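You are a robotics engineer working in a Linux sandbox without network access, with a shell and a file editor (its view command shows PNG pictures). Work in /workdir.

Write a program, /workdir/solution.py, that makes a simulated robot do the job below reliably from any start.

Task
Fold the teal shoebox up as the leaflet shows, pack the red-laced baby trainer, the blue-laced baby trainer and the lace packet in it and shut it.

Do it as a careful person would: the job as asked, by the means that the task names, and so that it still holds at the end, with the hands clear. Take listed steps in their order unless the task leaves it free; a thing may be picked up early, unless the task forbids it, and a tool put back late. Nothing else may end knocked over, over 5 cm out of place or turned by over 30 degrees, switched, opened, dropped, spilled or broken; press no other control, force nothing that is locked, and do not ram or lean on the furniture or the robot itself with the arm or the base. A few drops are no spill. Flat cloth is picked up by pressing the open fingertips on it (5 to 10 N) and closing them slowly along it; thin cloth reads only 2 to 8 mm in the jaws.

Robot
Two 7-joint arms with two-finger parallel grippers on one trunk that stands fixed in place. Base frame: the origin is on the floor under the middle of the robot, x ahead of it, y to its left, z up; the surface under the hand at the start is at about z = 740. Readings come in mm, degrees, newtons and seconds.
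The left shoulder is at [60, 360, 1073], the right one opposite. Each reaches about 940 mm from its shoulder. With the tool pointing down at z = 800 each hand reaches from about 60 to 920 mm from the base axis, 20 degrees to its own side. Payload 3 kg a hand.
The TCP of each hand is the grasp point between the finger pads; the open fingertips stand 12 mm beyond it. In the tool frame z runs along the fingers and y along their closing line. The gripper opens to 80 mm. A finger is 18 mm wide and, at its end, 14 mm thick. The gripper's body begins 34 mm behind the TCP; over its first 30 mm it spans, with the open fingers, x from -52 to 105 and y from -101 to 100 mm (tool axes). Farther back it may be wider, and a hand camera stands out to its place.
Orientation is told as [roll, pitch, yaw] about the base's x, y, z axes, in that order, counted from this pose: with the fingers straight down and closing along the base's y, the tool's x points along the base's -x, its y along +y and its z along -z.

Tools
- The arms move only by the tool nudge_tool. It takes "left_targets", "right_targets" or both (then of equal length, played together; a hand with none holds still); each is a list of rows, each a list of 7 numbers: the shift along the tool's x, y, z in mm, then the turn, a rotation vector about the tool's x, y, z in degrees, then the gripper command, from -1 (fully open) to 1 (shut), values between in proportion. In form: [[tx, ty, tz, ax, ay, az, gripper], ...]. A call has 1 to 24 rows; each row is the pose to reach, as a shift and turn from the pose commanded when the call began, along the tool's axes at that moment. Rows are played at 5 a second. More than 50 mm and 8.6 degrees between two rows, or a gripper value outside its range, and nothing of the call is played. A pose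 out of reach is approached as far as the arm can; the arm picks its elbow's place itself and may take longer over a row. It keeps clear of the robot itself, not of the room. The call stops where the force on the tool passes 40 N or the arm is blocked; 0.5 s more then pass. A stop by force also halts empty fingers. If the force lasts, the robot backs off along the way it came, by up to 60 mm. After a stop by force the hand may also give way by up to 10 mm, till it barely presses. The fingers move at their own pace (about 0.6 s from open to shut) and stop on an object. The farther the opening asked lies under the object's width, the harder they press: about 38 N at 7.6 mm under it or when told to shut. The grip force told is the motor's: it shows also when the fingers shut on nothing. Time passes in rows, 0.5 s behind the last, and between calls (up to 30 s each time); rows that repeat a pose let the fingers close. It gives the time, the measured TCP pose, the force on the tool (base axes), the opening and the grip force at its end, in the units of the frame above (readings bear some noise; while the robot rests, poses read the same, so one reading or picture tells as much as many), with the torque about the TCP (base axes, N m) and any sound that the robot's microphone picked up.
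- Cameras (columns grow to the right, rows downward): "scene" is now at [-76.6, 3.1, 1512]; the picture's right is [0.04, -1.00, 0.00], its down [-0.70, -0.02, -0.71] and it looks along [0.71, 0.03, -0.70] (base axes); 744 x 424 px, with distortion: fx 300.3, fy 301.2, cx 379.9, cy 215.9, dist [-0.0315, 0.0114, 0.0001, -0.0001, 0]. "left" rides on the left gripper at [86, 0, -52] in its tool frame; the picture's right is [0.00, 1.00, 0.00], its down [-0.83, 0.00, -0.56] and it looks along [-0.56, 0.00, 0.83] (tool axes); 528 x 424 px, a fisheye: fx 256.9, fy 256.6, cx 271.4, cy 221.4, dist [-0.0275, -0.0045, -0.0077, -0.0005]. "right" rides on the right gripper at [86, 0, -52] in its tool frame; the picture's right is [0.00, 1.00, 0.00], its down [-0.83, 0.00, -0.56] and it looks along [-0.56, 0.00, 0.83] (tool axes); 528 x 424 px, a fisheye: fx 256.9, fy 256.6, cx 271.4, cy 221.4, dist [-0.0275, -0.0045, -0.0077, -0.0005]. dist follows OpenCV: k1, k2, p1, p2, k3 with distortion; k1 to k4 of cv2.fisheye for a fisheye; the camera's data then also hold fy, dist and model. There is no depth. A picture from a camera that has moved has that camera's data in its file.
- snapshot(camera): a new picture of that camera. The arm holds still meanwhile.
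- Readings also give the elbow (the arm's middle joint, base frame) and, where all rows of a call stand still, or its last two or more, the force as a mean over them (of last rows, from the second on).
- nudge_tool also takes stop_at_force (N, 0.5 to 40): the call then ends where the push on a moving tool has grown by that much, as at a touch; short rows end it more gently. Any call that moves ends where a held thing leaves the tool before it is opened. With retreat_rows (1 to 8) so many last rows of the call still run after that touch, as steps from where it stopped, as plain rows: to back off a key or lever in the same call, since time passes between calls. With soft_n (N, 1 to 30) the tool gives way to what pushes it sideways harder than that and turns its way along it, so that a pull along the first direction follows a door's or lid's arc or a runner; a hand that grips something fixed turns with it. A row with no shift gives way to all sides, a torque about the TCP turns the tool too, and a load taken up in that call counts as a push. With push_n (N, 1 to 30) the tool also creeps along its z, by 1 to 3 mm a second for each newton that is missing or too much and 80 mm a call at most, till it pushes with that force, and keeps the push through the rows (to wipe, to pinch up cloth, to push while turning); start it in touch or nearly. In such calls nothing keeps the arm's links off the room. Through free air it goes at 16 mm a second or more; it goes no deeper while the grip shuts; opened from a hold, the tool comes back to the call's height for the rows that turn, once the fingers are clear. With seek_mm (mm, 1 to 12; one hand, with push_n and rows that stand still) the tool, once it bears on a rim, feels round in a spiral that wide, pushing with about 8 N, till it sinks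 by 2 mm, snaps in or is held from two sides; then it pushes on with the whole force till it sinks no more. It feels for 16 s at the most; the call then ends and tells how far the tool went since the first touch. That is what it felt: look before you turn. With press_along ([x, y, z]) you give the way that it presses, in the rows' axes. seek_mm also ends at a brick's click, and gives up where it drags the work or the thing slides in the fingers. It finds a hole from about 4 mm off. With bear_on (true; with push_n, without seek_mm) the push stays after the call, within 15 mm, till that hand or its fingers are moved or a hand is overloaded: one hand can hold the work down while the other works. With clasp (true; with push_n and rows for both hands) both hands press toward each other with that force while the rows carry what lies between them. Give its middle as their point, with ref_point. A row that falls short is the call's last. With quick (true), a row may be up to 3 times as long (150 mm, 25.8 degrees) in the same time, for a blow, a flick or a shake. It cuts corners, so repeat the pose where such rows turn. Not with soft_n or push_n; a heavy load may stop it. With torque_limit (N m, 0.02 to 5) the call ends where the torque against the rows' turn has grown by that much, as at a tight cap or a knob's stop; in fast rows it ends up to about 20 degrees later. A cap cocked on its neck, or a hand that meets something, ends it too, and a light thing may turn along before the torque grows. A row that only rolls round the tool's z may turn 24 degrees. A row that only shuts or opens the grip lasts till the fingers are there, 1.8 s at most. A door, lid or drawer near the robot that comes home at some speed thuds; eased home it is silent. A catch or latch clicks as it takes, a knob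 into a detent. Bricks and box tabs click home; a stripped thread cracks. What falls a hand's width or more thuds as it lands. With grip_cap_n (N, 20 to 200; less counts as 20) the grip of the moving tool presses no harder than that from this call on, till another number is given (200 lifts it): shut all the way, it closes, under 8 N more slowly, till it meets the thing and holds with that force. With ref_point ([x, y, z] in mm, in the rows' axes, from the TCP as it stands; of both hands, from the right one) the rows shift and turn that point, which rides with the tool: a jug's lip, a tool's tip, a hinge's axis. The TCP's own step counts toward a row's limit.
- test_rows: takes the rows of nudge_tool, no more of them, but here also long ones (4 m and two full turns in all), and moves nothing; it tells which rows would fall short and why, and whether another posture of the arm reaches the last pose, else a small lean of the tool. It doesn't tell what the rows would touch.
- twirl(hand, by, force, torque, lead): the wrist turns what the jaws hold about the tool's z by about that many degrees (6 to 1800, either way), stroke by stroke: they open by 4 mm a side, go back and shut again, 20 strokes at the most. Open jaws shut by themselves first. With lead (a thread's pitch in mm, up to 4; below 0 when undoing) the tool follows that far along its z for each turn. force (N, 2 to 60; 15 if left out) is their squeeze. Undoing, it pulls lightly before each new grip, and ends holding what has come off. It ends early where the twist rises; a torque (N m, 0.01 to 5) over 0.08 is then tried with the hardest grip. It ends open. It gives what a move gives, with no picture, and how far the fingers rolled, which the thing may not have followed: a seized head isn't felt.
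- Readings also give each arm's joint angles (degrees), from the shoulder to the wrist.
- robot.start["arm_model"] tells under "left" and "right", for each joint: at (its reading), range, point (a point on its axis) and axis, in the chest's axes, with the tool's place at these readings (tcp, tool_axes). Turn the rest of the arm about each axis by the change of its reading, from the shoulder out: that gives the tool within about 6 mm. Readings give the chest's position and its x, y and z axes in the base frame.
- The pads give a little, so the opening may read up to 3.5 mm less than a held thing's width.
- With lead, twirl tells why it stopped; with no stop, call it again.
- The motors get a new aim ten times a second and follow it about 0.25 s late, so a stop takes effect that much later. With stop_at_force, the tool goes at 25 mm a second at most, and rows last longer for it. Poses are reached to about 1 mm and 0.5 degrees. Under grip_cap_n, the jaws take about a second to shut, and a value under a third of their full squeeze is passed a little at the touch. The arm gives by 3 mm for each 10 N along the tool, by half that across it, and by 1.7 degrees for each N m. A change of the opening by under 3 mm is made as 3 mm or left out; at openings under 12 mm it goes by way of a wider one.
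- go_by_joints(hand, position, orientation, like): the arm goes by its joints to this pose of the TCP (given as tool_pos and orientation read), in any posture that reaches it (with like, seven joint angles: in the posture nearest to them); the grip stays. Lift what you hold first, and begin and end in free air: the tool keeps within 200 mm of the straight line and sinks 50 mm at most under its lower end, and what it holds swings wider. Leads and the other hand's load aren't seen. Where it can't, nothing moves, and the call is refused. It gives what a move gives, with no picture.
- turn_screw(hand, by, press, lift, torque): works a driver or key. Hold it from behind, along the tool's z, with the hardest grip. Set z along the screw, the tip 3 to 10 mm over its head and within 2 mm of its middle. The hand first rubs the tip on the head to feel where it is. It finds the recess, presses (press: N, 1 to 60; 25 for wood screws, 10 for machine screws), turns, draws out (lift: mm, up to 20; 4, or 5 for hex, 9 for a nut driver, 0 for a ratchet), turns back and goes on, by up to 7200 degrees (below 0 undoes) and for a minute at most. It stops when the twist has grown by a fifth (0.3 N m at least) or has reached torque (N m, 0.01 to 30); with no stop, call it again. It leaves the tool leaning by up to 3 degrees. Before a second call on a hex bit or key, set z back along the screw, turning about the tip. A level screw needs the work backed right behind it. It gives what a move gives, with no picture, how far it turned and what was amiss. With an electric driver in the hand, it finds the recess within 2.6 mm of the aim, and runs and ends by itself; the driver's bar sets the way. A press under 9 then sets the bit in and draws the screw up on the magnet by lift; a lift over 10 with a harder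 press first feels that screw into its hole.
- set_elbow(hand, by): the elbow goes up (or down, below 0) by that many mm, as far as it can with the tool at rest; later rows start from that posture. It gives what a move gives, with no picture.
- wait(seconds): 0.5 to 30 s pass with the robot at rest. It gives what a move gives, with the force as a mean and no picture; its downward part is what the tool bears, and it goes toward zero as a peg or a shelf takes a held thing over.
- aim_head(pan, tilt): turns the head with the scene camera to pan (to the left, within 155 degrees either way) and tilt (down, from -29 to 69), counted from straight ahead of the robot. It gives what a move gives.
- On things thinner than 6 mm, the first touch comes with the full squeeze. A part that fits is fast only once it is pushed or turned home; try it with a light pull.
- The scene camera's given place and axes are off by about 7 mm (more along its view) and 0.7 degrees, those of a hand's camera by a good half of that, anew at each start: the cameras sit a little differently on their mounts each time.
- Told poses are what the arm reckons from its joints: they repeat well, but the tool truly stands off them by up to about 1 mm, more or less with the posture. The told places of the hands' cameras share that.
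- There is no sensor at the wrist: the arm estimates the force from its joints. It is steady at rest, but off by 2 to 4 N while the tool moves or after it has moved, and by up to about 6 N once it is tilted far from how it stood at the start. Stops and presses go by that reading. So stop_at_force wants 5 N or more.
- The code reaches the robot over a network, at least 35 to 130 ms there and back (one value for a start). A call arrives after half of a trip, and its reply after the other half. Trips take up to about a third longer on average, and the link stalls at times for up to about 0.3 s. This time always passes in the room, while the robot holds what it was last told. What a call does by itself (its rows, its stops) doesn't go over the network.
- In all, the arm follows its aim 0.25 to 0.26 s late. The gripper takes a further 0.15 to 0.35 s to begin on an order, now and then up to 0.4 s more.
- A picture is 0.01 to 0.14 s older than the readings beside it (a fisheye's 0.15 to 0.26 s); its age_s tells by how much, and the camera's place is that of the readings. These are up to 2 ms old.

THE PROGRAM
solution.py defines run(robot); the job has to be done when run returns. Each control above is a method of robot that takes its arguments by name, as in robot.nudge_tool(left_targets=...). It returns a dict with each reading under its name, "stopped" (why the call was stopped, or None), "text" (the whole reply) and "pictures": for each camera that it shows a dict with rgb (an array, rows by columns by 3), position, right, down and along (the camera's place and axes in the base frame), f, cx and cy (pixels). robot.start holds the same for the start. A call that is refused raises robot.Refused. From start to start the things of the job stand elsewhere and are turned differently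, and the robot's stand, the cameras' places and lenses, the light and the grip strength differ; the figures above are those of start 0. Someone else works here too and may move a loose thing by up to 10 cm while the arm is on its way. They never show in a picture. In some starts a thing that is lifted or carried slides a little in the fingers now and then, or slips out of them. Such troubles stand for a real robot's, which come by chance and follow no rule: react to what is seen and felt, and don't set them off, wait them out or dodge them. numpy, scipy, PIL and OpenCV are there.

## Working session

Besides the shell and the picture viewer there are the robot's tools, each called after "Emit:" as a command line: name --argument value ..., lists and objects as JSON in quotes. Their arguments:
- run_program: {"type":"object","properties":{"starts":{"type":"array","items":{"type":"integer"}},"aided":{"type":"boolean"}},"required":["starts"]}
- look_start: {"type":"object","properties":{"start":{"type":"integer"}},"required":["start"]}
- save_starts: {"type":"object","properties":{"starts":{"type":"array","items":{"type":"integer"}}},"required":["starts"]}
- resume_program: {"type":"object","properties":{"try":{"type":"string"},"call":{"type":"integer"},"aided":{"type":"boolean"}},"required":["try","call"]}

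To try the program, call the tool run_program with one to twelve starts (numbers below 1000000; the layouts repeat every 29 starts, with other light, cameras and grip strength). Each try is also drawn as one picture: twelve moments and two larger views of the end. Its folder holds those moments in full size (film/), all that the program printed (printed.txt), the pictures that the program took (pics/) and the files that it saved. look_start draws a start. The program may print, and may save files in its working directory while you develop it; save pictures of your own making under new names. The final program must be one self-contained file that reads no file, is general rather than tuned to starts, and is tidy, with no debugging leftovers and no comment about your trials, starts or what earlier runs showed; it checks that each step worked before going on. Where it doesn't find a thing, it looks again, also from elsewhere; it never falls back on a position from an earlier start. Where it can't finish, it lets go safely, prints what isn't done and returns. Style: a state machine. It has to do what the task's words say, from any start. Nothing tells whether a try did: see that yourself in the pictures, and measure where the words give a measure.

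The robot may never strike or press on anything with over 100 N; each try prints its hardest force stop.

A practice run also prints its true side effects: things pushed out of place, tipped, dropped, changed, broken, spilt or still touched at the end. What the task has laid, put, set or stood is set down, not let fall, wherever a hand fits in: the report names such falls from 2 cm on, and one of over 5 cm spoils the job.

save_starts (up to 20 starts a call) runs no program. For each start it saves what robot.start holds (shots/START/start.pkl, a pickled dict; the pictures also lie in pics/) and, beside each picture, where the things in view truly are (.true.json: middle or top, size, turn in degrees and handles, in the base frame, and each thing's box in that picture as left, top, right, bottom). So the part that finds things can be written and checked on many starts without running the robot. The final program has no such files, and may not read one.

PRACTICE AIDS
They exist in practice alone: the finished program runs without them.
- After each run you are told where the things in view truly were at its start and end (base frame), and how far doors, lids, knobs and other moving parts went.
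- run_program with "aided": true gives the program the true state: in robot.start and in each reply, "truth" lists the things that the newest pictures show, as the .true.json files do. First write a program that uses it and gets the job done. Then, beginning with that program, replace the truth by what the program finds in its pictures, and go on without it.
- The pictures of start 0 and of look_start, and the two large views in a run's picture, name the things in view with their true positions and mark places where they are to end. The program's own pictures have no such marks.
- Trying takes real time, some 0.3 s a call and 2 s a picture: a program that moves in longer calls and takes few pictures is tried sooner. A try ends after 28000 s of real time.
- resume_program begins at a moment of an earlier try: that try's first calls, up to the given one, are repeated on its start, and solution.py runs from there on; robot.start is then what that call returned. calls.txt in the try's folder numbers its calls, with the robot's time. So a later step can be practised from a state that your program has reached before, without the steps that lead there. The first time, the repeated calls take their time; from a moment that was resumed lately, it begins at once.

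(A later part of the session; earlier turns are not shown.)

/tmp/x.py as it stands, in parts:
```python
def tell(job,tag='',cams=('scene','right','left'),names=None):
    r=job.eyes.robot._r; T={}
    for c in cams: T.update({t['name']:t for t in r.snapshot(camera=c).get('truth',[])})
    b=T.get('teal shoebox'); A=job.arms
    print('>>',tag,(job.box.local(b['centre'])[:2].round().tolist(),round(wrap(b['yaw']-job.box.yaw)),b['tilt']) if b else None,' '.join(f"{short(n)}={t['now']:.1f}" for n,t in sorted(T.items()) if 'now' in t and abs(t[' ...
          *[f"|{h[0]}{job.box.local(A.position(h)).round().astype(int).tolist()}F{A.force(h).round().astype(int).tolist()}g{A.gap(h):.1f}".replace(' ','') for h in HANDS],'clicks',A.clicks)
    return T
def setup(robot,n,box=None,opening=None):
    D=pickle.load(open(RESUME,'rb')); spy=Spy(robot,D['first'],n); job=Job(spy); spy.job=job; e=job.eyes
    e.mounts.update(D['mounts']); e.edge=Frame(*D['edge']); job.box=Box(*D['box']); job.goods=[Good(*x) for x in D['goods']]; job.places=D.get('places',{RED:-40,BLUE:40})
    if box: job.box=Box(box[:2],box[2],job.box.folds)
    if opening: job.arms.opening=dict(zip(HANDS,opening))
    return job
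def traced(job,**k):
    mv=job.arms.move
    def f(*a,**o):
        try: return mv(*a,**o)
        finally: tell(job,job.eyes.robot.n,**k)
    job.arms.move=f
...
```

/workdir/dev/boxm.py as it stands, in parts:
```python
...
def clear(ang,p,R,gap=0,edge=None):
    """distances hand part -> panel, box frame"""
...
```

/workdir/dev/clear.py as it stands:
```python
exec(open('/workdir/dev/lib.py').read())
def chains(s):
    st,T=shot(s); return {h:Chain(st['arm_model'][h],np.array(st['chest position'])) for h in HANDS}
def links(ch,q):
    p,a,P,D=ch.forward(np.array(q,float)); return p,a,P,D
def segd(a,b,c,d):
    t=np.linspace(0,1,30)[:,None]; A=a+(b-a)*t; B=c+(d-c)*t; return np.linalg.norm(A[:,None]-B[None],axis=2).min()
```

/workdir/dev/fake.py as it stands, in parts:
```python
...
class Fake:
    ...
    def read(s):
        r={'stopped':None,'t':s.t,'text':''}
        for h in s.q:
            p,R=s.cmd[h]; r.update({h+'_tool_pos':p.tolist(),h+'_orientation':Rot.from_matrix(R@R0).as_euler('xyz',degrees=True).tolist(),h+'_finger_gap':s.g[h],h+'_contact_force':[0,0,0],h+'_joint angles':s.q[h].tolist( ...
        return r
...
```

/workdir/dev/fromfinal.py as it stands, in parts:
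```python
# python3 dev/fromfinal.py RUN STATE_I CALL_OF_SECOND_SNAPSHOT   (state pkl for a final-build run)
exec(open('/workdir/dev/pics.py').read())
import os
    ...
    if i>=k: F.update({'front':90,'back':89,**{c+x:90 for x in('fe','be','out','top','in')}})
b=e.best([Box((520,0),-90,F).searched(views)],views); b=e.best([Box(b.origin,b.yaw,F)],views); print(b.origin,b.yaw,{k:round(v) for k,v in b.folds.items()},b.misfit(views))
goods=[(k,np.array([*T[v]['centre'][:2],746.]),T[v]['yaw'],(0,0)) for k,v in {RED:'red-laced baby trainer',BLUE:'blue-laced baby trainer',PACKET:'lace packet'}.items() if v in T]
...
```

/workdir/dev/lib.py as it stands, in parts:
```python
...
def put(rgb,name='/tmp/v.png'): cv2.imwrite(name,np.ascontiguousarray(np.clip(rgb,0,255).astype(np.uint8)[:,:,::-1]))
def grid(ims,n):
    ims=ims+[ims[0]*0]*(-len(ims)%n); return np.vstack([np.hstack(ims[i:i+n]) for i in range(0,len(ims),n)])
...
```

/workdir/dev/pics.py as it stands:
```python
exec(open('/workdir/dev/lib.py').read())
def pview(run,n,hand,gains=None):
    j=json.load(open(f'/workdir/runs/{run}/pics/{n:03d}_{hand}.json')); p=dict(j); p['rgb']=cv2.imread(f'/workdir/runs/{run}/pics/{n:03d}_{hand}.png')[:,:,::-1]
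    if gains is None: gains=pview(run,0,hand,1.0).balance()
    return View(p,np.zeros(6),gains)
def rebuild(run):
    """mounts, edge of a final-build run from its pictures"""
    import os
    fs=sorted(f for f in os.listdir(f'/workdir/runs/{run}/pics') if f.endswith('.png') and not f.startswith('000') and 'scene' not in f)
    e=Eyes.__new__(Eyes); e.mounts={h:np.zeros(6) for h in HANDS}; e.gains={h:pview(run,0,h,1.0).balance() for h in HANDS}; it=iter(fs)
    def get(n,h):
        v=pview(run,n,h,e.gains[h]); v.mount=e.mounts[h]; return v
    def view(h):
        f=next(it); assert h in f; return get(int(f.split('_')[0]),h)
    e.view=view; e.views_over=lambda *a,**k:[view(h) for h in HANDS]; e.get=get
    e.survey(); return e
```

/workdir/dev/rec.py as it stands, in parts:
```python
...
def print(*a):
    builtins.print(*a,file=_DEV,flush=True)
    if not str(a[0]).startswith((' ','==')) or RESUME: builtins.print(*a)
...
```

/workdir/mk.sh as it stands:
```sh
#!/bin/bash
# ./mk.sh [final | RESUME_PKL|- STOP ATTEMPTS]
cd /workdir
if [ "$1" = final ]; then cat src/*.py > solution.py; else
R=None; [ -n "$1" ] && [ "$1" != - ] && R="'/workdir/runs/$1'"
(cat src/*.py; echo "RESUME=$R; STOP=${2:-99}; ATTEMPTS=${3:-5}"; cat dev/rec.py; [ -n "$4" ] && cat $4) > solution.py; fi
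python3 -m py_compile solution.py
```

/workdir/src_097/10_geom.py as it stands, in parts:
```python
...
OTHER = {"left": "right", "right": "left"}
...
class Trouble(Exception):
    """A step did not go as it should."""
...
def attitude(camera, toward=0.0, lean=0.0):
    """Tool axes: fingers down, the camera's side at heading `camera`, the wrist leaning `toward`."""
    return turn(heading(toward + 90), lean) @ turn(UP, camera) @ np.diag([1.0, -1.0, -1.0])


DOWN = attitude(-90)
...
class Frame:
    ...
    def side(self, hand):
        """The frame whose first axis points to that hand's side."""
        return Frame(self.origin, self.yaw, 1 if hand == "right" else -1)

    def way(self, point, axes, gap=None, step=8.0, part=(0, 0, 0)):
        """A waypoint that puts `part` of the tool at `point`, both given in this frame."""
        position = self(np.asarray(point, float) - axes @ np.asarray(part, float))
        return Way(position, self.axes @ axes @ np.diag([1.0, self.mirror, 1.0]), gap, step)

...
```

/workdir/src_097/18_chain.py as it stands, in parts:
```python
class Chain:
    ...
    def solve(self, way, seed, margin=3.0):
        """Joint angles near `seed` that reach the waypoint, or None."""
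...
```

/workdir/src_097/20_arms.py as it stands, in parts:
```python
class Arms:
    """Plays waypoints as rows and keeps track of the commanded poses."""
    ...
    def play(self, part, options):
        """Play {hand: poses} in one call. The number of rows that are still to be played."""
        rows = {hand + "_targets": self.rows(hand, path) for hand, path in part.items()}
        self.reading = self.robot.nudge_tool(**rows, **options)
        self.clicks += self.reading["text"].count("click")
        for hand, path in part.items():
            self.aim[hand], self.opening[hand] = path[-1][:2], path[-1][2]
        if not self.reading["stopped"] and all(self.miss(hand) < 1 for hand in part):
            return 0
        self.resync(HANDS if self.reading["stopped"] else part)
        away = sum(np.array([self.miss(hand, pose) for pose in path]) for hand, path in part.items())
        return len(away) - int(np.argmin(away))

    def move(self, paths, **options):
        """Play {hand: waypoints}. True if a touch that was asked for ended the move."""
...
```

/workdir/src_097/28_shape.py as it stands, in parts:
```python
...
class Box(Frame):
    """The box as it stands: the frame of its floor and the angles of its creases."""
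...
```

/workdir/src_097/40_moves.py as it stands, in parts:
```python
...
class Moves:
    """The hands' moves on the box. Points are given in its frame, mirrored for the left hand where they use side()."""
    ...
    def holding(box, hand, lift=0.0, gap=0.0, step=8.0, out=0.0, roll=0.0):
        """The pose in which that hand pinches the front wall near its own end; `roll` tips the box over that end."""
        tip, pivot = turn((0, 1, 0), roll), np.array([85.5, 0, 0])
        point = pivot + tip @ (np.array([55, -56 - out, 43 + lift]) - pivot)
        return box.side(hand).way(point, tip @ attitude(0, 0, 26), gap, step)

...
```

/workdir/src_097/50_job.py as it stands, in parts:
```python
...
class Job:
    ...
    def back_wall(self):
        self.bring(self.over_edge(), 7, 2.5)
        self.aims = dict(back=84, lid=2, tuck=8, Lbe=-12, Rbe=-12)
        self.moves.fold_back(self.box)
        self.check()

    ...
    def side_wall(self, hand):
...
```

View /tmp/v.png

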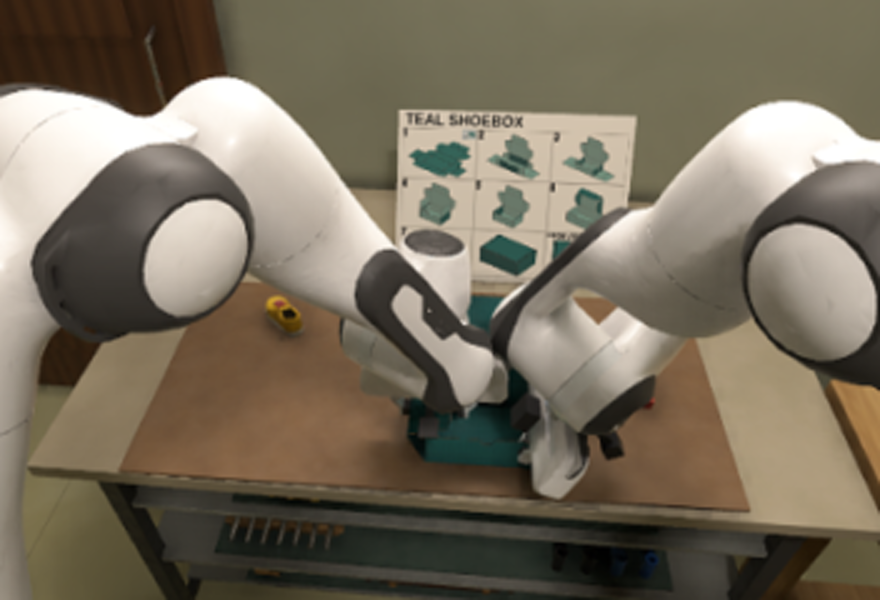

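```bash
cd /workdir && cat >> dev/clear.py <<'E'
def caps(ch,q,h):
    p,a,P,D=links(ch,q); w=P[4]; ax=D[5]*(1 if h=='right' else -1); f=D[4]*np.sign(D[4]@(w-P[3])); z=a[:,2]
    return dict(hub=(w-10*ax,w+85*ax,48),plate=(w+95*ax,w+70*ax-190*f,35),fore=(P[3],w-220*f,60),j7=(p-z*130,p-z*270,48),hand=(p-z*65+a[:,1]*80,p-z*65-a[:,1]*80,32),cam=(p-z*52+a[:,0]*86,p-z*90+a[:,0]*60,25))
def clearance(C,ql,qr):
    L,R=caps(C['left'],ql,'left'),caps(C['right'],qr,'right')
    return min((round(segd(*a[:2],*b[:2])-a[2]-b[2]),i,j) for i,a in L.items() for j,b in R.items())
def withq3(ch,way,seed,q3):
    q=np.array(seed,float)
    for _ in range(40):
        d=np.clip(q3-q[2],-5,5); q=ch.solve(way,q+d*np.array([-1,0,1,0,0,0,0]))
        if q is None or abs(q[2]-q3)<.3: break
    return q
E
python3 - <<'E'
exec(open('/workdir/dev/clear.py').read())
C=chains(1044)
R=[37,25,-5,134,75,25,-128]
for q in ([3,30,33,122,47,18,-13],[6,30,26,126,33,17,-4],[26,33,7,122,18,20,15],[36,34,-3,119,10,25,26],[37,34,-4,119,5,27,30],[42,35,-9,119,0,27,35]): print(q,clearance(C,q,R))
for hand,ys in (('left',(-80,-40,0,40)),('right',(50,100))):
  o=OTHER[hand]
  for x in (495,548):
    for y in ys:
        b=Box((x,y),-90); w=b.side(hand).way((83,0,27),DOWN); qw=withq3(C[hand],w,[37,34,-4,119,5,27,30],-4)
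        out=[]
        for q3 in (-35,-25,-15,-5,5,15,25,35):
            qh=withq3(C[o],Moves.holding(b,o),R,q3)
            if qh is None: out.append(None); continue
            c=clearance(C,*((qw,qh) if hand=='left' else (qh,qw))); out.append((c[0],int(qh[5])))
        print(hand,x,y,out)
E
```

```text
[3, 30, 33, 122, 47, 18, -13] (23, 'hub', 'hub')
[6, 30, 26, 126, 33, 17, -4] (27, 'hub', 'hub')
[26, 33, 7, 122, 18, 20, 15] (8, 'hub', 'hub')
[36, 34, -3, 119, 10, 25, 26] (4, 'hub', 'hub')
[37, 34, -4, 119, 5, 27, 30] (10, 'hub', 'hub')
[42, 35, -9, 119, 0, 27, 35] (22, 'hub', 'hub')
left 495 -80 [(23, 33), (23, 29), (23, 26), (23, 23), (23, 20), (23, 17), (23, 14), (23, 11)]
left 495 -40 [(23, 33), (23, 29), (23, 25), (23, 22), (23, 19), (23, 16), (23, 12), (20, 8)]
left 495 0 [(15, 33), (15, 28), (15, 24), (15, 21), (14, 17), (13, 14), (12, 10), (10, 6)]
left 495 40 [(4, 33), (4, 28), (4, 24), (4, 20), (3, 16), (2, 12), (2, 8), (2, 4)]
left 548 -80 [(23, 37), (23, 33), (23, 29), (23, 25), (23, 22), (21, 19), (19, 15), (18, 11)]
left 548 -40 [(18, 37), (17, 32), (16, 28), (15, 24), (14, 21), (13, 17), (12, 14), (12, 9)]
left 548 0 [(8, 36), (7, 31), (7, 27), (6, 23), (5, 20), (4, 16), (5, 12), (10, 7)]
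left 548 40 [(-2, 36), (-2, 31), (-3, 27), (-3, 22), (-3, 19), (-2, 15), (1, 10), (15, 6)]
right 495 50 [(23, 33), (23, 29), (23, 25), (23, 22), (23, 19), (23, 16), (23, 13), (23, 9)]
right 495 100 [(23, 34), (23, 30), (23, 27), (23, 24), (23, 21), (23, 18), (23, 15), (23, 12)]
right 548 50 [(21, 37), (20, 32), (19, 28), (18, 25), (17, 21), (15, 18), (14, 14), (14, 10)]
right 548 100 [(23, 37), (23, 33), (23, 29), (23, 26), (23, 23), (23, 20), (23, 16), (21, 12)]
```

```bash
cd /workdir && python3 - <<'E'
exec(open('/workdir/dev/clear.py').read())
C=chains(1044)
R=[37,25,-5,134,75,25,-128]
for hand,ys in (('left',(-80,-40,-20)),('right',(50,100))):
  o=OTHER[hand]
  for x in (485,555):
    for y in ys:
        b=Box((x,y),-90); w=b.side(hand).way((83,0,27),DOWN); qws=[withq3(C[hand],w,[37,34,-4,119,5,27,30],q3) for q3 in range(-10,31,5)]
        out=[]
        for lean,u in ((26,55),(29,55),(32,55),(36,55),(26,64)):
            qh=withq3(C[o],b.side(o).way((u,-56,43),attitude(0,0,lean)),R,-5)
            c=min(clearance(C,*((qw,qh) if hand=='left' else (qh,qw))) for qw in qws); out.append((c[0],c[1][:3],c[2][:3],int(qh[5])))
        print(hand,x,y,out)
E
grep -h "blocked" runs/*/printed.txt runs/*/dev.txt 2>/dev/null | grep -o "blocked ([^)]*)" | sort | uniq -c; grep -l "other arm" runs/*/printed.txt runs/*/dev.txt
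```

```text
left 485 -80 [(23, 'han', 'han', 23), (26, 'han', 'han', 26), (29, 'han', 'han', 28), (32, 'han', 'han', 33), (32, 'han', 'han', 23)]
left 485 -40 [(18, 'hub', 'hub', 22), (26, 'han', 'han', 24), (29, 'han', 'han', 27), (32, 'han', 'han', 31), (26, 'hub', 'hub', 22)]
left 485 -20 [(12, 'hub', 'hub', 21), (26, 'han', 'han', 24), (29, 'han', 'han', 26), (32, 'han', 'han', 30), (20, 'hub', 'hub', 21)]
left 555 -80 [(15, 'hub', 'hub', 26), (26, 'han', 'han', 28), (29, 'han', 'han', 31), (32, 'han', 'han', 35), (22, 'hub', 'hub', 26)]
left 555 -40 [(5, 'hub', 'hub', 25), (18, 'hub', 'hub', 27), (29, 'han', 'han', 29), (32, 'han', 'han', 33), (12, 'hub', 'hub', 25)]
left 555 -20 [(0, 'hub', 'hub', 24), (13, 'hub', 'hub', 26), (27, 'hub', 'hub', 29), (32, 'han', 'han', 32), (8, 'hub', 'hub', 24)]
right 485 50 [(21, 'hub', 'hub', 22), (26, 'han', 'han', 25), (29, 'han', 'han', 27), (32, 'han', 'han', 31), (28, 'hub', 'hub', 22)]
right 485 100 [(23, 'han', 'han', 23), (26, 'han', 'han', 26), (29, 'han', 'han', 29), (32, 'han', 'han', 33), (32, 'han', 'han', 24)]
right 555 50 [(7, 'hub', 'hub', 25), (21, 'hub', 'hub', 27), (29, 'han', 'han', 30), (32, 'han', 'han', 33), (15, 'hub', 'hub', 25)]
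right 555 100 [(19, 'hub', 'hub', 26), (26, 'han', 'han', 29), (29, 'han', 'han', 32), (32, 'han', 'han', 35), (27, 'hub', 'hub', 27)]
      8 blocked (arm near the other arm)
      1 blocked (forearm on the other arm)
runs/004_start0/printed.txt
runs/023_start8/printed.txt
runs/098_start1044/printed.txt
```

```bash
cd /workdir; cat > /tmp/e.py <<'E'
def run(robot):
    job=setup(robot,210); A=job.arms
    traced(job,cams=('scene','right'))
    bear=job.moves.bear; N=[0]
    def b(h,f):
        N[0]+=1
        if N[0]>7: raise Trouble('enough')
        mv=A.move; A.move=lambda *a,**k:Arms.move(A,*a,**k)
        try: bear(h,f)
        finally: A.move=mv; tell(job,'bear%d'%f,cams=('scene','right'))
    job.moves.bear=b
    class Stop(Exception): pass
    go=A.go
    def g(*a,**k):
        if N[0]>7: raise Stop
        return go(*a,**k)
    A.go=g
    try: job.side_wall('right')
    except (Trouble,Stop) as t: print('T',t)
E
cat dev/trace.py /tmp/e.py > /tmp/x.py; ./mk.sh 098_start1049/state_210.pkl 99 1 /tmp/x.py
```

```text
(no output)
```

Emit:
resume_program --try "098_start1049" --call 210 --aided true

```text
start 1049: the program ran to its end; ended at 455 s after 100 calls; force stops 0; side effects: baby box front is still touched; baby box right side is still touched; baby box right inner is still touched; baby box flap is still touched; baby box right roll is still touched; picture: runs/101_start1049/film.png
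truly, at the start (base frame, mm): teal shoebox middle [535.0, 25.0, 747.0], turned -90.0 degrees; red-laced baby trainer middle [647.0, 290.0, 766.0], turned 143.0 degrees; teal shoebox inside top [539.0, 25.0, 748.0], turned -90.0 degrees; blue-laced baby trainer middle [664.0, -201.0, 766.0], turned 73.0 degrees; lace packet middle [514.0, -222.0, 755.0], turned -84.0 degrees; teal shoebox right inner wall middle [535.0, -150.0, 747.0], turned to -0.0 degrees (shut 90.0, open 0.0); teal shoebox right wall top middle [535.0, -120.0, 747.0], turned to -0.0 degrees (shut 90.0, open 0.0); teal shoebox right outer wall middle [535.0, -89.0, 747.0], turned to 0.0 degrees (shut 90.0, open 0.0); teal shoebox right front ear middle [452.0, -83.0, 747.0], turned to -0.0 degrees (shut 90.0, open 0.0); teal shoebox right back ear middle [618.0, -83.0, 747.0], turned to 0.0 degrees (shut 90.0, open 0.0); teal shoebox left inner wall middle [535.0, 201.0, 747.0], turned to -0.0 degrees (shut 90.0, open 0.0); teal shoebox left back ear middle [618.0, 133.0, 747.0], turned to 0.0 degrees (shut 90.0, open 0.0); teal shoebox left wall top middle [535.0, 171.0, 747.0], turned to -0.0 degrees (shut 90.0, open 0.0); teal shoebox left lid wing middle [705.0, 124.0, 747.0], turned to 0.0 degrees (shut 90.0, open 0.0); teal shoebox left outer wall middle [535.0, 140.0, 747.0], turned to 0.0 degrees (shut 90.0, open 0.0); teal shoebox right lid wing middle [705.0, -74.0, 747.0], turned to 0.0 degrees (shut 90.0, open 0.0)
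truly, at the end (base frame, mm): teal shoebox middle [493.0, 98.0, 747.0], turned -90.0 degrees; red-laced baby trainer middle [648.0, 290.0, 766.0], turned 143.0 degrees; teal shoebox inside top [497.0, 98.0, 748.0], turned -90.0 degrees; blue-laced baby trainer middle [664.0, -201.0, 766.0], turned 73.0 degrees; lace packet middle [515.0, -222.0, 755.0], turned -84.0 degrees; teal shoebox right outer wall middle [492.0, 13.0, 776.0], turned to 90.2 degrees (shut 90.0, open 0.0); teal shoebox right inner wall middle [492.0, 18.0, 779.0], turned to 120.8 degrees (shut 90.0, open 0.0); teal shoebox right wall top middle [492.0, 15.0, 805.0], turned to 57.3 degrees (shut 90.0, open 0.0); teal shoebox right front ear middle [461.0, 15.0, 774.0], turned to 89.7 degrees (shut 90.0, open 0.0); teal shoebox right back ear middle [528.0, 15.0, 777.0], turned to 90.0 degrees (shut 90.0, open 0.0); teal shoebox left front ear middle [462.0, 182.0, 774.0], turned to 91.2 degrees (shut 90.0, open 0.0); teal shoebox front wall middle [437.0, 99.0, 775.0], turned to 89.5 degrees (shut 90.0, open 0.0); teal shoebox left outer wall middle [494.0, 213.0, 747.0], turned to 0.7 degrees (shut 90.0, open 0.0); teal shoebox left back ear middle [529.0, 185.0, 777.0], turned to 81.2 degrees (shut 90.0, open 0.0); teal shoebox back wall middle [553.0, 98.0, 775.0], turned to 82.3 degrees (shut 90.0, open 0.0); teal shoebox right lid wing middle [547.0, -1.0, 859.0], turned to 2.7 degrees (shut 90.0, open 0.0)
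truly, parts that move: teal shoebox right inner wall turns from 90 (shut) to 0 (open) degrees: -0 at the start, -0 to 123.1 on the way, 120.8 at the end; teal shoebox right wall top turns from 90 (shut) to 0 (open) degrees: -0 at the start, -0.1 to 62.4 on the way, 57.3 at the end; teal shoebox right outer wall turns from 90 (shut) to 0 (open) degrees: 0 at the start, -3.1 to 90.5 on the way, 90.2 at the end; teal shoebox right front ear turns from 90 (shut) to 0 (open) degrees: -0 at the start, -0 to 172 on the way, 89.7 at the end; teal shoebox right back ear turns from 90 (shut) to 0 (open) degrees: 0 at the start, -28.6 to 158.8 on the way, 90 at the end; teal shoebox left inner wall turns from 90 (shut) to 0 (open) degrees: -0 at the start, -0 to 0.7 on the way, 0.1 at the end; teal shoebox left back ear turns from 90 (shut) to 0 (open) degrees: 0 at the start, -28.6 to 159.7 on the way, 81.2 at the end; teal shoebox left wall top turns from 90 (shut) to 0 (open) degrees: -0 at the start, -0.1 to 0.4 on the way, 0 at the end
-1,0,1]g2.0 |r[83,0,29]F[2,1,9]g8.0 clicks 0
   TEXT 234 stopped in row 1 (right hand): the held thing left the tool; the commanded pose is now the measured one
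>> bear6 ([1.0, -1.0], -1, 0) back=81.0 front=89.9 Lbe=81.2 Lfe=91.2 Rbe=90.3 Rfe=90.0 Rin=119.9 Rout=90.2 Rtop=58.1 |l[-54,-56,43]F[-1,0,0]g2.0 |r[83,1,28]F[0,2,5]g7.2 clicks 0
>> bear11 ([1.0, -1.0], -1, 0) back=81.6 front=89.8 Lbe=81.2 Lfe=91.2 Rbe=90.4 Rfe=89.8 Rin=119.7 Rout=90.2 Rtop=58.1 |l[-54,-56,43]F[-1,1,0]g2.0 |r[83,1,27]F[1,0,9]g7.6 clicks 0
>> bear16 ([1.0, -1.0], -1, 0) back=82.0 front=89.8 Lbe=81.2 Lfe=91.2 Rbe=90.2 Rfe=89.8 Rin=118.5 Rout=90.2 Rtop=59.8 |l[-55,-56,43]F[-1,1,0]g2.0 |r[83,1,27]F[-1,-1,14]g7.2 clicks 0
>> 240 ([1.0, -1.0], -1, 0) back=82.2 front=89.8 Lbe=81.2 Lfe=91.2 Rbe=91.1 Rfe=90.1 Rin=114.3 Rout=90.5 Rtop=58.3 |l[-55,-56,43]F[-1,1,0]g2.0 |r[83,1,27]F[2,1,6]g16.4 clicks 0
>> 241 ([1.0, 0.0], -1, 0) back=82.2 front=89.5 Lbe=81.2 Lfe=91.2 Rbe=89.9 Rfe=89.8 Rin=122.5 Rout=90.3 Rtop=56.1 |l[-54,-56,43]F[0,2,1]g2.0 |r[83,0,29]F[0,2,0]g7.2 clicks 0
>> 242 ([1.0, 0.0], 0, 0) back=82.3 front=89.5 Lbe=81.2 Lfe=91.2 Rbe=90.0 Rfe=89.9 Rin=122.8 Rout=90.4 Rtop=55.7 |l[-54,-56,43]F[0,2,0]g2.0 |r[83,0,27]F[-1,1,6]g7.2 clicks 0
>> bear6 ([1.0, 0.0], 0, 0) back=82.3 front=89.5 Lbe=81.2 Lfe=91.2 Rbe=90.0 Rfe=89.9 Rin=122.8 Rout=90.4 Rtop=55.7 |l[-54,-56,43]F[0,2,0]g2.0 |r[83,0,27]F[-1,1,6]g7.2 clicks 0
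>> bear11 ([-0.0, 0.0], 0, 0) back=82.4 front=89.5 Lbe=81.2 Lfe=91.2 Rbe=90.2 Rfe=90.0 Rin=120.6 Rout=90.4 Rtop=57.7 |l[-54,-56,43]F[0,2,0]g2.0 |r[83,0,27]F[-3,0,10]g7.2 clicks 0
>> bear16 ([-0.0, 0.0], 0, 0) back=82.6 front=89.4 Lbe=81.2 Lfe=91.2 Rbe=90.3 Rfe=90.0 Rin=115.8 Rout=90.4 Rtop=62.4 |l[-54,-56,43]F[0,2,0]g2.0 |r[83,0,27]F[-2,-1,14]g7.6 clicks 0
>> 246 ([-0.0, 0.0], 0, 0) back=82.7 front=89.5 Lbe=81.2 Lfe=91.2 Rbe=90.5 Rfe=90.1 Rin=110.7 Rout=90.4 Rtop=62.2 |l[-54,-56,43]F[-1,2,0]g2.0 |r[83,0,27]F[0,2,6]g15.6 clicks 0
>> 247 ([1.0, 0.0], -1, 0) back=82.2 front=89.5 Lbe=81.2 Lfe=91.2 Rbe=89.9 Rfe=89.7 Rin=120.5 Rout=90.2 Rtop=57.6 |l[-54,-56,43]F[0,1,1]g2.0 |r[83,0,29]F[1,2,0]g7.6 clicks 0
>> 248 ([1.0, 0.0], 0, 0) back=82.3 front=89.5 Lbe=81.2 Lfe=91.2 Rbe=90.0 Rfe=89.7 Rin=120.8 Rout=90.2 Rtop=57.3 |l[-54,-56,43]F[1,1,0]g2.0 |r[83,0,27]F[0,1,6]g7.6 clicks 0
>> bear6 ([1.0, 0.0], 0, 0) back=82.3 front=89.5 Lbe=81.2 Lfe=91.2 Rbe=90.0 Rfe=89.7 Rin=120.8 Rout=90.2 Rtop=57.3 |l[-54,-56,43]F[1,1,0]g2.0 |r[83,0,27]F[0,1,6]g7.6 clicks 0
A push on the wall ends early: enough.
T
```

```bash
cd /workdir && grep '>>' runs/101_start1049/dev.txt | head -22 | sed 's/Lbe=[0-9.]* //; s/Lfe=[0-9.]* //' | cut -c1-190; echo; for f in runs/08[349]_start*/dev.txt; do echo -n "$(dirname $f | cut -d/ -f2) "; awk '/^== 3/{exit} /^  box/{l=$0} END{print l}' $f | grep -o 'back=.*' | cut -c1-60; done
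```

```text
>> 212 ([1.0, 1.0], 0, 0) front=62.8 lid=20.0 Rbe=80.6 Rfe=91.6 tuck=14.5 |l[-55,-116,243]F[2,1,-1]g60.0 |r[139,3,264]F[0,3,0]g79.6 clicks 0
>> 213 ([1.0, 1.0], 0, 0) back=68.4 front=62.8 lid=20.0 Rfe=91.6 tuck=14.5 |l[-56,-72,82]F[0,1,1]g60.0 |r[139,3,264]F[-1,3,1]g79.6 clicks 0
>> 214 ([1.0, 1.0], 0, 0) back=68.4 front=62.8 lid=20.0 Rfe=91.6 tuck=14.5 |l[-55,-70,62]F[2,1,0]g60.0 |r[139,3,264]F[-1,3,0]g79.6 clicks 0
>> 215 ([-0.0, 1.0], 0, 0) back=71.0 front=90.0 lid=20.4 Rfe=91.6 tuck=14.5 |l[-56,-55,43]F[1,0,3]g2.0 |r[139,3,264]F[-1,3,1]g79.6 clicks 0
>> 217 ([-0.0, 1.0], 0, 0) back=71.0 front=90.0 lid=20.4 Rfe=91.6 |l[-56,-55,43]F[0,-1,2]g2.0 |r[207,160,140]F[1,2,1]g0.0 clicks 0
>> 218 ([-0.0, 0.0], -1, 0) back=84.9 front=90.0 lid=20.9 Rbe=80.4 Rfe=91.6 Rwing=9.0 |l[-56,-56,43]F[0,0,4]g2.0 |r[119,52,125]F[0,2,0]g0.0 clicks 0
>> 219 ([-0.0, 0.0], 0, 0) back=84.8 front=89.9 lid=20.9 Rfe=91.6 |l[-56,-56,43]F[0,0,3]g2.0 |r[206,115,140]F[0,3,1]g0.0 clicks 0
>> 221 ([-0.0, 0.0], 0, 0) back=84.8 front=89.9 lid=20.9 Rfe=91.6 |l[-56,-56,43]F[0,-1,3]g2.0 |r[244,0,164]F[-2,3,1]g79.6 clicks 0
>> 222 ([-1.0, 0.0], 0, 10) back=84.8 front=89.8 Lout=9.8 lid=20.9 Rfe=91.6 |l[-63,-56,48]F[-2,0,1]g2.0 |r[244,0,164]F[-2,3,1]g79.6 clicks 0
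>> 223 ([-1.0, 1.0], 0, 10) back=84.8 front=89.8 Lout=9.8 Rbe=80.4 Rfe=91.6 |l[-63,-56,48]F[0,0,2]g2.0 |r[164,1,56]F[0,2,1]g79.6 clicks 0
>> 224 ([-0.0, 1.0], 0, 0) front=89.8 Rbe=80.4 Rfe=91.6 Rin=6.3 Rout=14.2 Rtop=6.9 |l[-55,-56,43]F[0,3,3]g2.0 |r[159,1,60]F[0,0,-1]g79.6 clicks 0
>> 225 ([-13.0, 7.0], 6, 2) front=89.6 lid=52.0 Rbe=92.8 Rfe=91.6 Rin=12.7 Rwing=16.3 Rout=90.5 Rtop=23.0 tuck=-6.6 |l[-62,-55,44]F[-2,17,6]g2.4 |r[34,8,115]F[4,-17,10]g79.6 clicks 0
>> 226 ([-0.0, 0.0], 0, 1) back=74.2 front=89.8 Rbe=81.1 Rwing=3.5 Rout=44.8 Rtop=8.0 |l[-56,-56,44]F[0,2,4]g2.0 |r[213,1,71]F[1,0,2]g47.6 clicks 0
>> 227 ([-1.0, 1.0], 0, 0) front=89.7 lid=26.2 Rbe=97.3 Rfe=91.6 Rin=12.2 Rout=90.5 Rtop=54.3 |l[-56,-56,43]F[0,2,4]g2.0 |r[79,0,76]F[0,2,2]g47.6 clicks 0
>> 228 ([-0.0, 0.0], 0, 0) back=74.2 front=89.7 Rbe=89.3 Rfe=91.8 Rin=105.4 Rout=89.4 Rtop=27.6 |l[-55,-56,43]F[2,0,3]g2.0 |r[73,1,45]F[-2,5,11]g32.8 clicks 0
>> 230 ([1.0, 0.0], 0, 0) back=76.5 front=89.6 Rbe=89.5 Rfe=91.8 Rin=118.5 Rout=89.9 Rtop=41.7 |l[-54,-56,43]F[0,-3,2]g2.0 |r[78,2,32]F[0,10,10]g19.6 clicks 0
>> 232 ([1.0, -1.0], -1, 0) back=79.1 front=89.9 Rbe=90.4 Rfe=90.0 Rin=122.7 Rout=90.3 Rtop=54.1 |l[-54,-56,43]F[-1,-1,1]g2.0 |r[83,1,30]F[3,4,2]g8.0 clicks 0
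>> 233 ([1.0, -1.0], -1, 0) back=79.9 front=89.9 Rbe=90.4 Rfe=90.0 Rin=120.9 Rout=90.3 Rtop=56.4 |l[-54,-56,43]F[-1,0,1]g2.0 |r[83,0,29]F[2,1,9]g8.0 clicks 0
>> bear6 ([1.0, -1.0], -1, 0) back=81.0 front=89.9 Rbe=90.3 Rfe=90.0 Rin=119.9 Rout=90.2 Rtop=58.1 |l[-54,-56,43]F[-1,0,0]g2.0 |r[83,1,28]F[0,2,5]g7.2 clicks 0
>> bear11 ([1.0, -1.0], -1, 0) back=81.6 front=89.8 Rbe=90.4 Rfe=89.8 Rin=119.7 Rout=90.2 Rtop=58.1 |l[-54,-56,43]F[-1,1,0]g2.0 |r[83,1,27]F[1,0,9]g7.6 clicks 0
>> bear16 ([1.0, -1.0], -1, 0) back=82.0 front=89.8 Rbe=90.2 Rfe=89.8 Rin=118.5 Rout=90.2 Rtop=59.8 |l[-55,-56,43]F[-1,1,0]g2.0 |r[83,1,27]F[-1,-1,14]g7.2 clicks 0
>> 240 ([1.0, -1.0], -1, 0) back=82.2 front=89.8 Rbe=91.1 Rfe=90.1 Rin=114.3 Rout=90.5 Rtop=58.3 |l[-55,-56,43]F[-1,1,0]g2.0 |r[83,1,27]F[2,1,6]g16.4 clicks 0

083_start37 back=86/85 lid=1/3 tuck=9/9 Lbe=-13/-12 Rbe=-12/-12 front=62
083_start38 back=86/85 lid=2/5 tuck=7/8 Lbe=-14/-13 Rbe=-12/-13 front=62
083_start40 back=85/84 lid=2/4 tuck=10/10 Lbe=-12/-12 Rbe=-12/-12 front=
083_start42 back=87/85 lid=0/4 tuck=10/10 Lbe=-13/-13 Rbe=-12/-13 front=
083_start43 back=85/84 lid=-0/2 tuck=10/10 Lbe=-14/-13 Rbe=-14/-13 front
083_start45 back=85/86 lid=1/2 tuck=8/9 Lbe=-17/-15 Rbe=-16/-15 front=61
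083_start47 back=84/84 lid=0/2 tuck=1/2 Lbe=-12/-12 Rbe=-12/-12 front=62
084_start48 back=89/88 lid=1/4 tuck=20/8 Lbe=-18/-16 Rbe=-17/-16 front=6
084_start50 back=83/86 lid=15/11 tuck=7/17 Lbe=-14/-12 Rbe=-14/-12 front
084_start52 back=88/86 lid=-1/2 tuck=4/4 Lbe=-15/-14 Rbe=-15/-14 front=6
084_start53 back=85/84 lid=-1/1 tuck=1/1 Lbe=-13/-12 Rbe=-12/-12 front=6
084_start54 back=86/86 lid=2/4 tuck=8/8 Lbe=-14/-13 Rbe=-14/-13 front=62
084_start56 back=88/88 lid=1/2 tuck=4/5 Lbe=-16/-16 Rbe=-16/-16 front=61
084_start57 back=84/84 lid=2/2 tuck=17/16 Lbe=-12/-13 Rbe=-12/-13 front=
089_start50 back=84/84 lid=1/3 tuck=9/9 Lbe=-13/-11 Rbe=-12/-11 front=62
089_start59 back=85/85 lid=1/2 tuck=11/14 Lbe=-14/-13 Rbe=-13/-13 front=
089_start60 back=84/84 lid=4/4 tuck=4/4 Lbe=-13/-12 Rbe=-12/-12 front=62
089_start61 back=84/84 lid=2/4 tuck=18/12 Lbe=-14/-12 Rbe=-13/-12 front=
089_start63 back=81/85 lid=16/10 tuck=-6/-1 Lbe=-15/-12 Rbe=-12/-12 fron
089_start64 back=84/84 lid=1/2 tuck=7/7 Lbe=-11/-11 Rbe=-10/-11 front=62
```

```bash
cd /workdir && python3 - <<'E'
exec(open('/workdir/dev/pics.py').read())
r='098_start1049'
ims=[cv2.imread(f'runs/{r}/pics/{n}.png')[60:380,80:480,::-1] for n in ('140_left','141_right','169_left','170_right','248_left','249_right')]
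put(grid(ims,4)*1.2)
E
```

```text
(no output)
```

View /tmp/v.png

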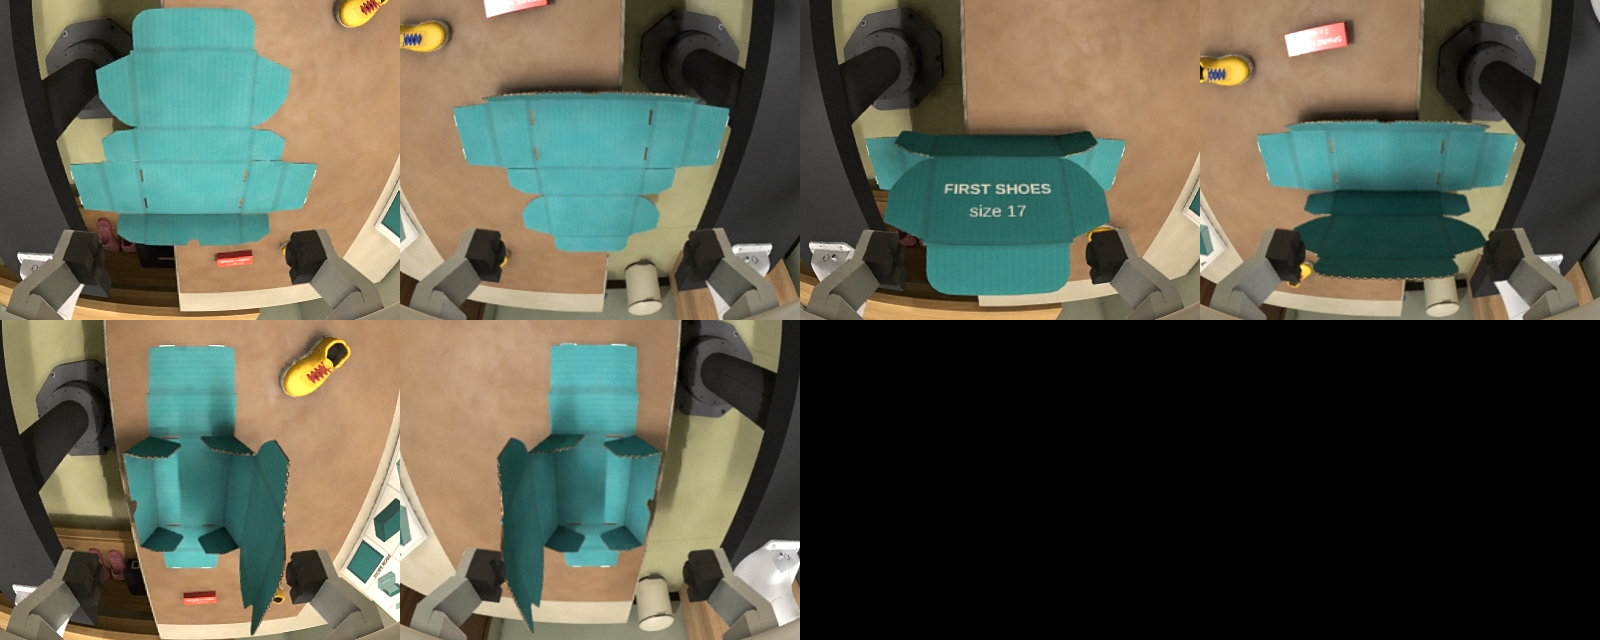

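```bash
cd /workdir; grep -n snapshot runs/098_start1049/calls.txt | sed -n 30,46p | cut -d: -f1 | tr '\n' ' '; sed -n 118,150p runs/098_start1049/calls.txt | tr '\n' ';' | sed 's/nudge_tool/n/g; s/ s / /g'; grep -h -o "lid=[-0-9/.]*" runs/085_start50/dev.txt runs/085_start50/printed.txt | tr '\n' ' '; for r in 094 097 098; do :; done
```

```text
77 81 82 86 87 91 92 97 98 114 115 138 139 152 153 174 175 118 185.4 go_by_joints;119 186.7 n;120 188.9 n;121 189.7 n;122 190.5 n;123 191.3 n;124 196.1 n;125 201.5 n;126 206.7 n;127 207.5 n;128 208.3 n;129 209.1 n;130 209.9 n;131 216.1 n;132 217.0 n;133 220.1 n;134 223.0 go_by_joints;135 225.1 n;136 227.2 go_by_joints;137 228.5 n;138 228.6 snapshot;139 228.8 snapshot;140 233.1 n;141 236.2 go_by_joints;142 237.5 n;143 239.5 n;144 241.1 n;145 243.8 n;146 246.9 n;147 249.9 n;148 251.4 go_by_joints;149 252.6 n;150 254.6 go_by_joints;lid=8.9 lid=11.5 lid=11.5 lid=11.5 lid=8.9 lid=11.5 lid=11.5 lid=11.5 
```

```bash
cd /workdir && sed -i 's/^b=e.best(\[Box((520,0),-90,F)/b=e.best([Box((520,0),-90 if i>2 else 0,F)/' dev/fromfinal.py && python3 dev/fromfinal.py 098_start1049 2 115 && cat > /tmp/e.py <<'E'
def run(robot):
    job=setup(robot,115); A=job.arms
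    mv=A.move; K=[0]
    def f(paths,**o):
        ways=paths.get('left',())
        if len(ways)>10 and K[0]==0:
            K[0]=1
            for w in ways:
                mv({'left':[w]},**o); tell(job,job.eyes.robot.n,cams=('scene',),names=('back','lid','tuck','Lwing','Rwing'))
            return False
        return mv(paths,**o)
    A.move=f
    job.back_wall()
E
cat dev/trace.py /tmp/e.py > /tmp/x.py; ./mk.sh 098_start1049/state_115.pkl 99 1 /tmp/x.py
```

```text
[423.67438143 -29.88330185 746.        ] 0.05086676517862543 {'front': 63} 0.013423708833713991
```

Emit:
resume_program --try "098_start1049" --call 115 --aided true

```text
start 1049: the program ran to its end; ended at 236 s after 50 calls; force stops 0; side effects: none; picture: runs/102_start1049/film.png
truly, at the start (base frame, mm): teal shoebox middle [535.0, 25.0, 747.0], turned -90.0 degrees; red-laced baby trainer middle [647.0, 290.0, 766.0], turned 143.0 degrees; teal shoebox inside top [539.0, 25.0, 748.0], turned -90.0 degrees; blue-laced baby trainer middle [664.0, -201.0, 766.0], turned 73.0 degrees; lace packet middle [514.0, -222.0, 755.0], turned -84.0 degrees; teal shoebox right inner wall middle [535.0, -150.0, 747.0], turned to -0.0 degrees (shut 90.0, open 0.0); teal shoebox right wall top middle [535.0, -120.0, 747.0], turned to -0.0 degrees (shut 90.0, open 0.0); teal shoebox right outer wall middle [535.0, -89.0, 747.0], turned to 0.0 degrees (shut 90.0, open 0.0); teal shoebox right front ear middle [452.0, -83.0, 747.0], turned to -0.0 degrees (shut 90.0, open 0.0); teal shoebox right back ear middle [618.0, -83.0, 747.0], turned to 0.0 degrees (shut 90.0, open 0.0); teal shoebox left inner wall middle [535.0, 201.0, 747.0], turned to -0.0 degrees (shut 90.0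, open 0.0); teal shoebox left back ear middle [618.0, 133.0, 747.0], turned to 0.0 degrees (shut 90.0, open 0.0); teal shoebox left wall top middle [535.0, 171.0, 747.0], turned to -0.0 degrees (shut 90.0, open 0.0); teal shoebox left lid wing middle [705.0, 124.0, 747.0], turned to 0.0 degrees (shut 90.0, open 0.0); teal shoebox left outer wall middle [535.0, 140.0, 747.0], turned to 0.0 degrees (shut 90.0, open 0.0); teal shoebox right lid wing middle [705.0, -74.0, 747.0], turned to 0.0 degrees (shut 90.0, open 0.0)
truly, at the end (base frame, mm): teal shoebox middle [429.0, -34.0, 747.0], turned 1.0 degrees; red-laced baby trainer middle [647.0, 290.0, 766.0], turned 143.0 degrees; teal shoebox inside top [429.0, -30.0, 748.0], turned 1.0 degrees; blue-laced baby trainer middle [664.0, -201.0, 766.0], turned 73.0 degrees; lace packet middle [514.0, -222.0, 755.0], turned -84.0 degrees; teal shoebox tuck flap middle [428.0, 19.0, 938.0], turned to 13.0 degrees (shut 90.0, open 0.0); teal shoebox lid middle [428.0, 25.0, 859.0], turned to 3.8 degrees (shut 90.0, open 0.0); teal shoebox left lid wing middle [329.0, 24.0, 861.0], turned to 0.0 degrees (shut 90.0, open 0.0); teal shoebox right lid wing middle [527.0, 26.0, 861.0], turned to 1.0 degrees (shut 90.0, open 0.0); teal shoebox front wall middle [429.0, -104.0, 771.0], turned to 59.2 degrees (shut 90.0, open 0.0); teal shoebox back wall middle [428.0, 24.0, 776.0], turned to 86.8 degrees (shut 90.0, open 0.0); teal shoebox left front ear middle [321.0, -105.0, 770.0], turned to 0.0 degrees (shut 90.0, open 0.0); teal shoebox left back ear middle [321.0, 28.0, 774.0], turned to -12.8 degrees (shut 90.0, open 0.0); teal shoebox right back ear middle [535.0, 31.0, 774.0], turned to -12.9 degrees (shut 90.0, open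 0.0); teal shoebox right front ear middle [537.0, -102.0, 770.0], turned to 0.6 degrees (shut 90.0, open 0.0); teal shoebox left outer wall middle [314.0, -35.0, 746.0], turned to -1.9 degrees (shut 90.0, open 0.0)
truly, parts that move: teal shoebox right inner wall turns from 90 (shut) to 0 (open) degrees: -0 at the start, -0 to 9.5 on the way, 0.1 at the end; teal shoebox right wall top turns from 90 (shut) to 0 (open) degrees: -0 at the start, -0.2 to 9.4 on the way, -0 at the end; teal shoebox right outer wall turns from 90 (shut) to 0 (open) degrees: 0 at the start, -1.4 to 2 on the way, -0 at the end; teal shoebox right front ear turns from 90 (shut) to 0 (open) degrees: -0 at the start, -0 to 0.6 on the way, 0.6 at the end; teal shoebox right back ear turns from 90 (shut) to 0 (open) degrees: 0 at the start, -31.3 to 1.4 on the way, -12.9 at the end; teal shoebox left inner wall turns from 90 (shut) to 0 (open) degrees: -0 at the start, -0 to 0.1 on the way, 0.1 at the end; teal shoebox left back ear turns from 90 (shut) to 0 (open) degrees: 0 at the start, -31.3 to 0 on the way, -12.8 at the end; teal shoebox left wall top turns from 90 (shut) to 0 (open) degrees: -0 at the start, -0.1 to -0 on the way, -0.1 at the end
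>> 125 ([7.0, -0.0], -1, 3) back=8.4 lid=9.1 tuck=16.1 |l[-35,258,63]F[-1,2,0]g0.0 |r[190,-1,16]F[0,-2,20]g60.0 clicks 0
>> 126 ([8.0, -0.0], -1, 8) back=9.5 lid=9.8 tuck=15.8 |l[0,250,76]F[1,1,1]g0.0 |r[190,-1,16]F[0,-2,21]g60.0 clicks 0
>> 127 ([16.0, -0.0], -1, 21) back=13.5 lid=12.2 tuck=13.8 |l[55,227,96]F[-1,1,0]g0.0 |r[190,-1,16]F[1,-2,20]g60.0 clicks 0
>> 128 ([10.0, -0.0], -1, 13) back=24.9 lid=16.1 tuck=13.2 |l[55,196,105]F[-1,2,1]g0.0 |r[190,-1,16]F[1,-1,19]g60.0 clicks 0
>> 129 ([8.0, -0.0], -1, 6) back=40.4 lid=14.7 tuck=13.1 |l[54,161,108]F[0,1,1]g0.0 |r[190,-1,16]F[1,-1,19]g60.0 clicks 0
>> 130 ([7.0, -1.0], -1, 0) back=59.6 lid=10.4 tuck=13.0 |l[55,114,87]F[2,1,2]g0.0 |r[190,-1,16]F[1,-2,19]g60.0 clicks 0
>> 131 ([7.0, -1.0], -1, 0) back=75.0 lid=6.3 tuck=13.0 |l[55,87,66]F[0,2,1]g0.0 |r[190,-1,16]F[1,0,19]g60.0 clicks 0
>> 132 ([7.0, -1.0], -1, 0) back=94.8 lid=3.8 tuck=13.0 |l[51,67,51]F[0,3,2]g0.0 |r[190,-1,16]F[0,-1,20]g60.0 clicks 0
>> 133 ([7.0, -1.0], 0, 0) back=104.2 lid=3.8 |l[42,59,51]F[2,3,2]g0.0 |r[190,-1,16]F[1,-1,19]g60.0 clicks 0
>> 134 ([7.0, -1.0], 0, 0) back=114.2 lid=3.9 |l[33,50,50]F[-1,2,1]g0.0 |r[190,-1,16]F[1,-1,20]g60.0 clicks 0
>> 135 ([7.0, -1.0], 0, 0) back=124.8 lid=4.3 |l[25,41,48]F[2,3,0]g0.0 |r[190,-1,16]F[1,-1,20]g60.0 clicks 0
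>> 136 ([7.0, -1.0], 0, 0) back=134.9 lid=4.9 |l[20,34,44]F[2,2,1]g0.0 |r[190,-1,16]F[1,-1,20]g60.0 clicks 0
>> 137 ([7.0, -3.0], 0, 0) back=142.7 lid=4.9 |l[20,28,38]F[0,6,3]g0.0 |r[189,-1,16]F[1,-2,20]g60.0 clicks 0
>> 138 ([7.0, -5.0], 1, 0) back=147.1 lid=4.9 |l[20,23,35]F[-2,8,8]g0.0 |r[189,-1,16]F[1,-2,20]g60.0 clicks 0
  box 151 [428. -35.] 0.8 ('err', [-1.0, -1.5], -0.2) m0.023 back=88/87 lid=-0/4 tuck=21/13 Lbe=-16/-13 Rbe=-15/-13 front=62/59
```

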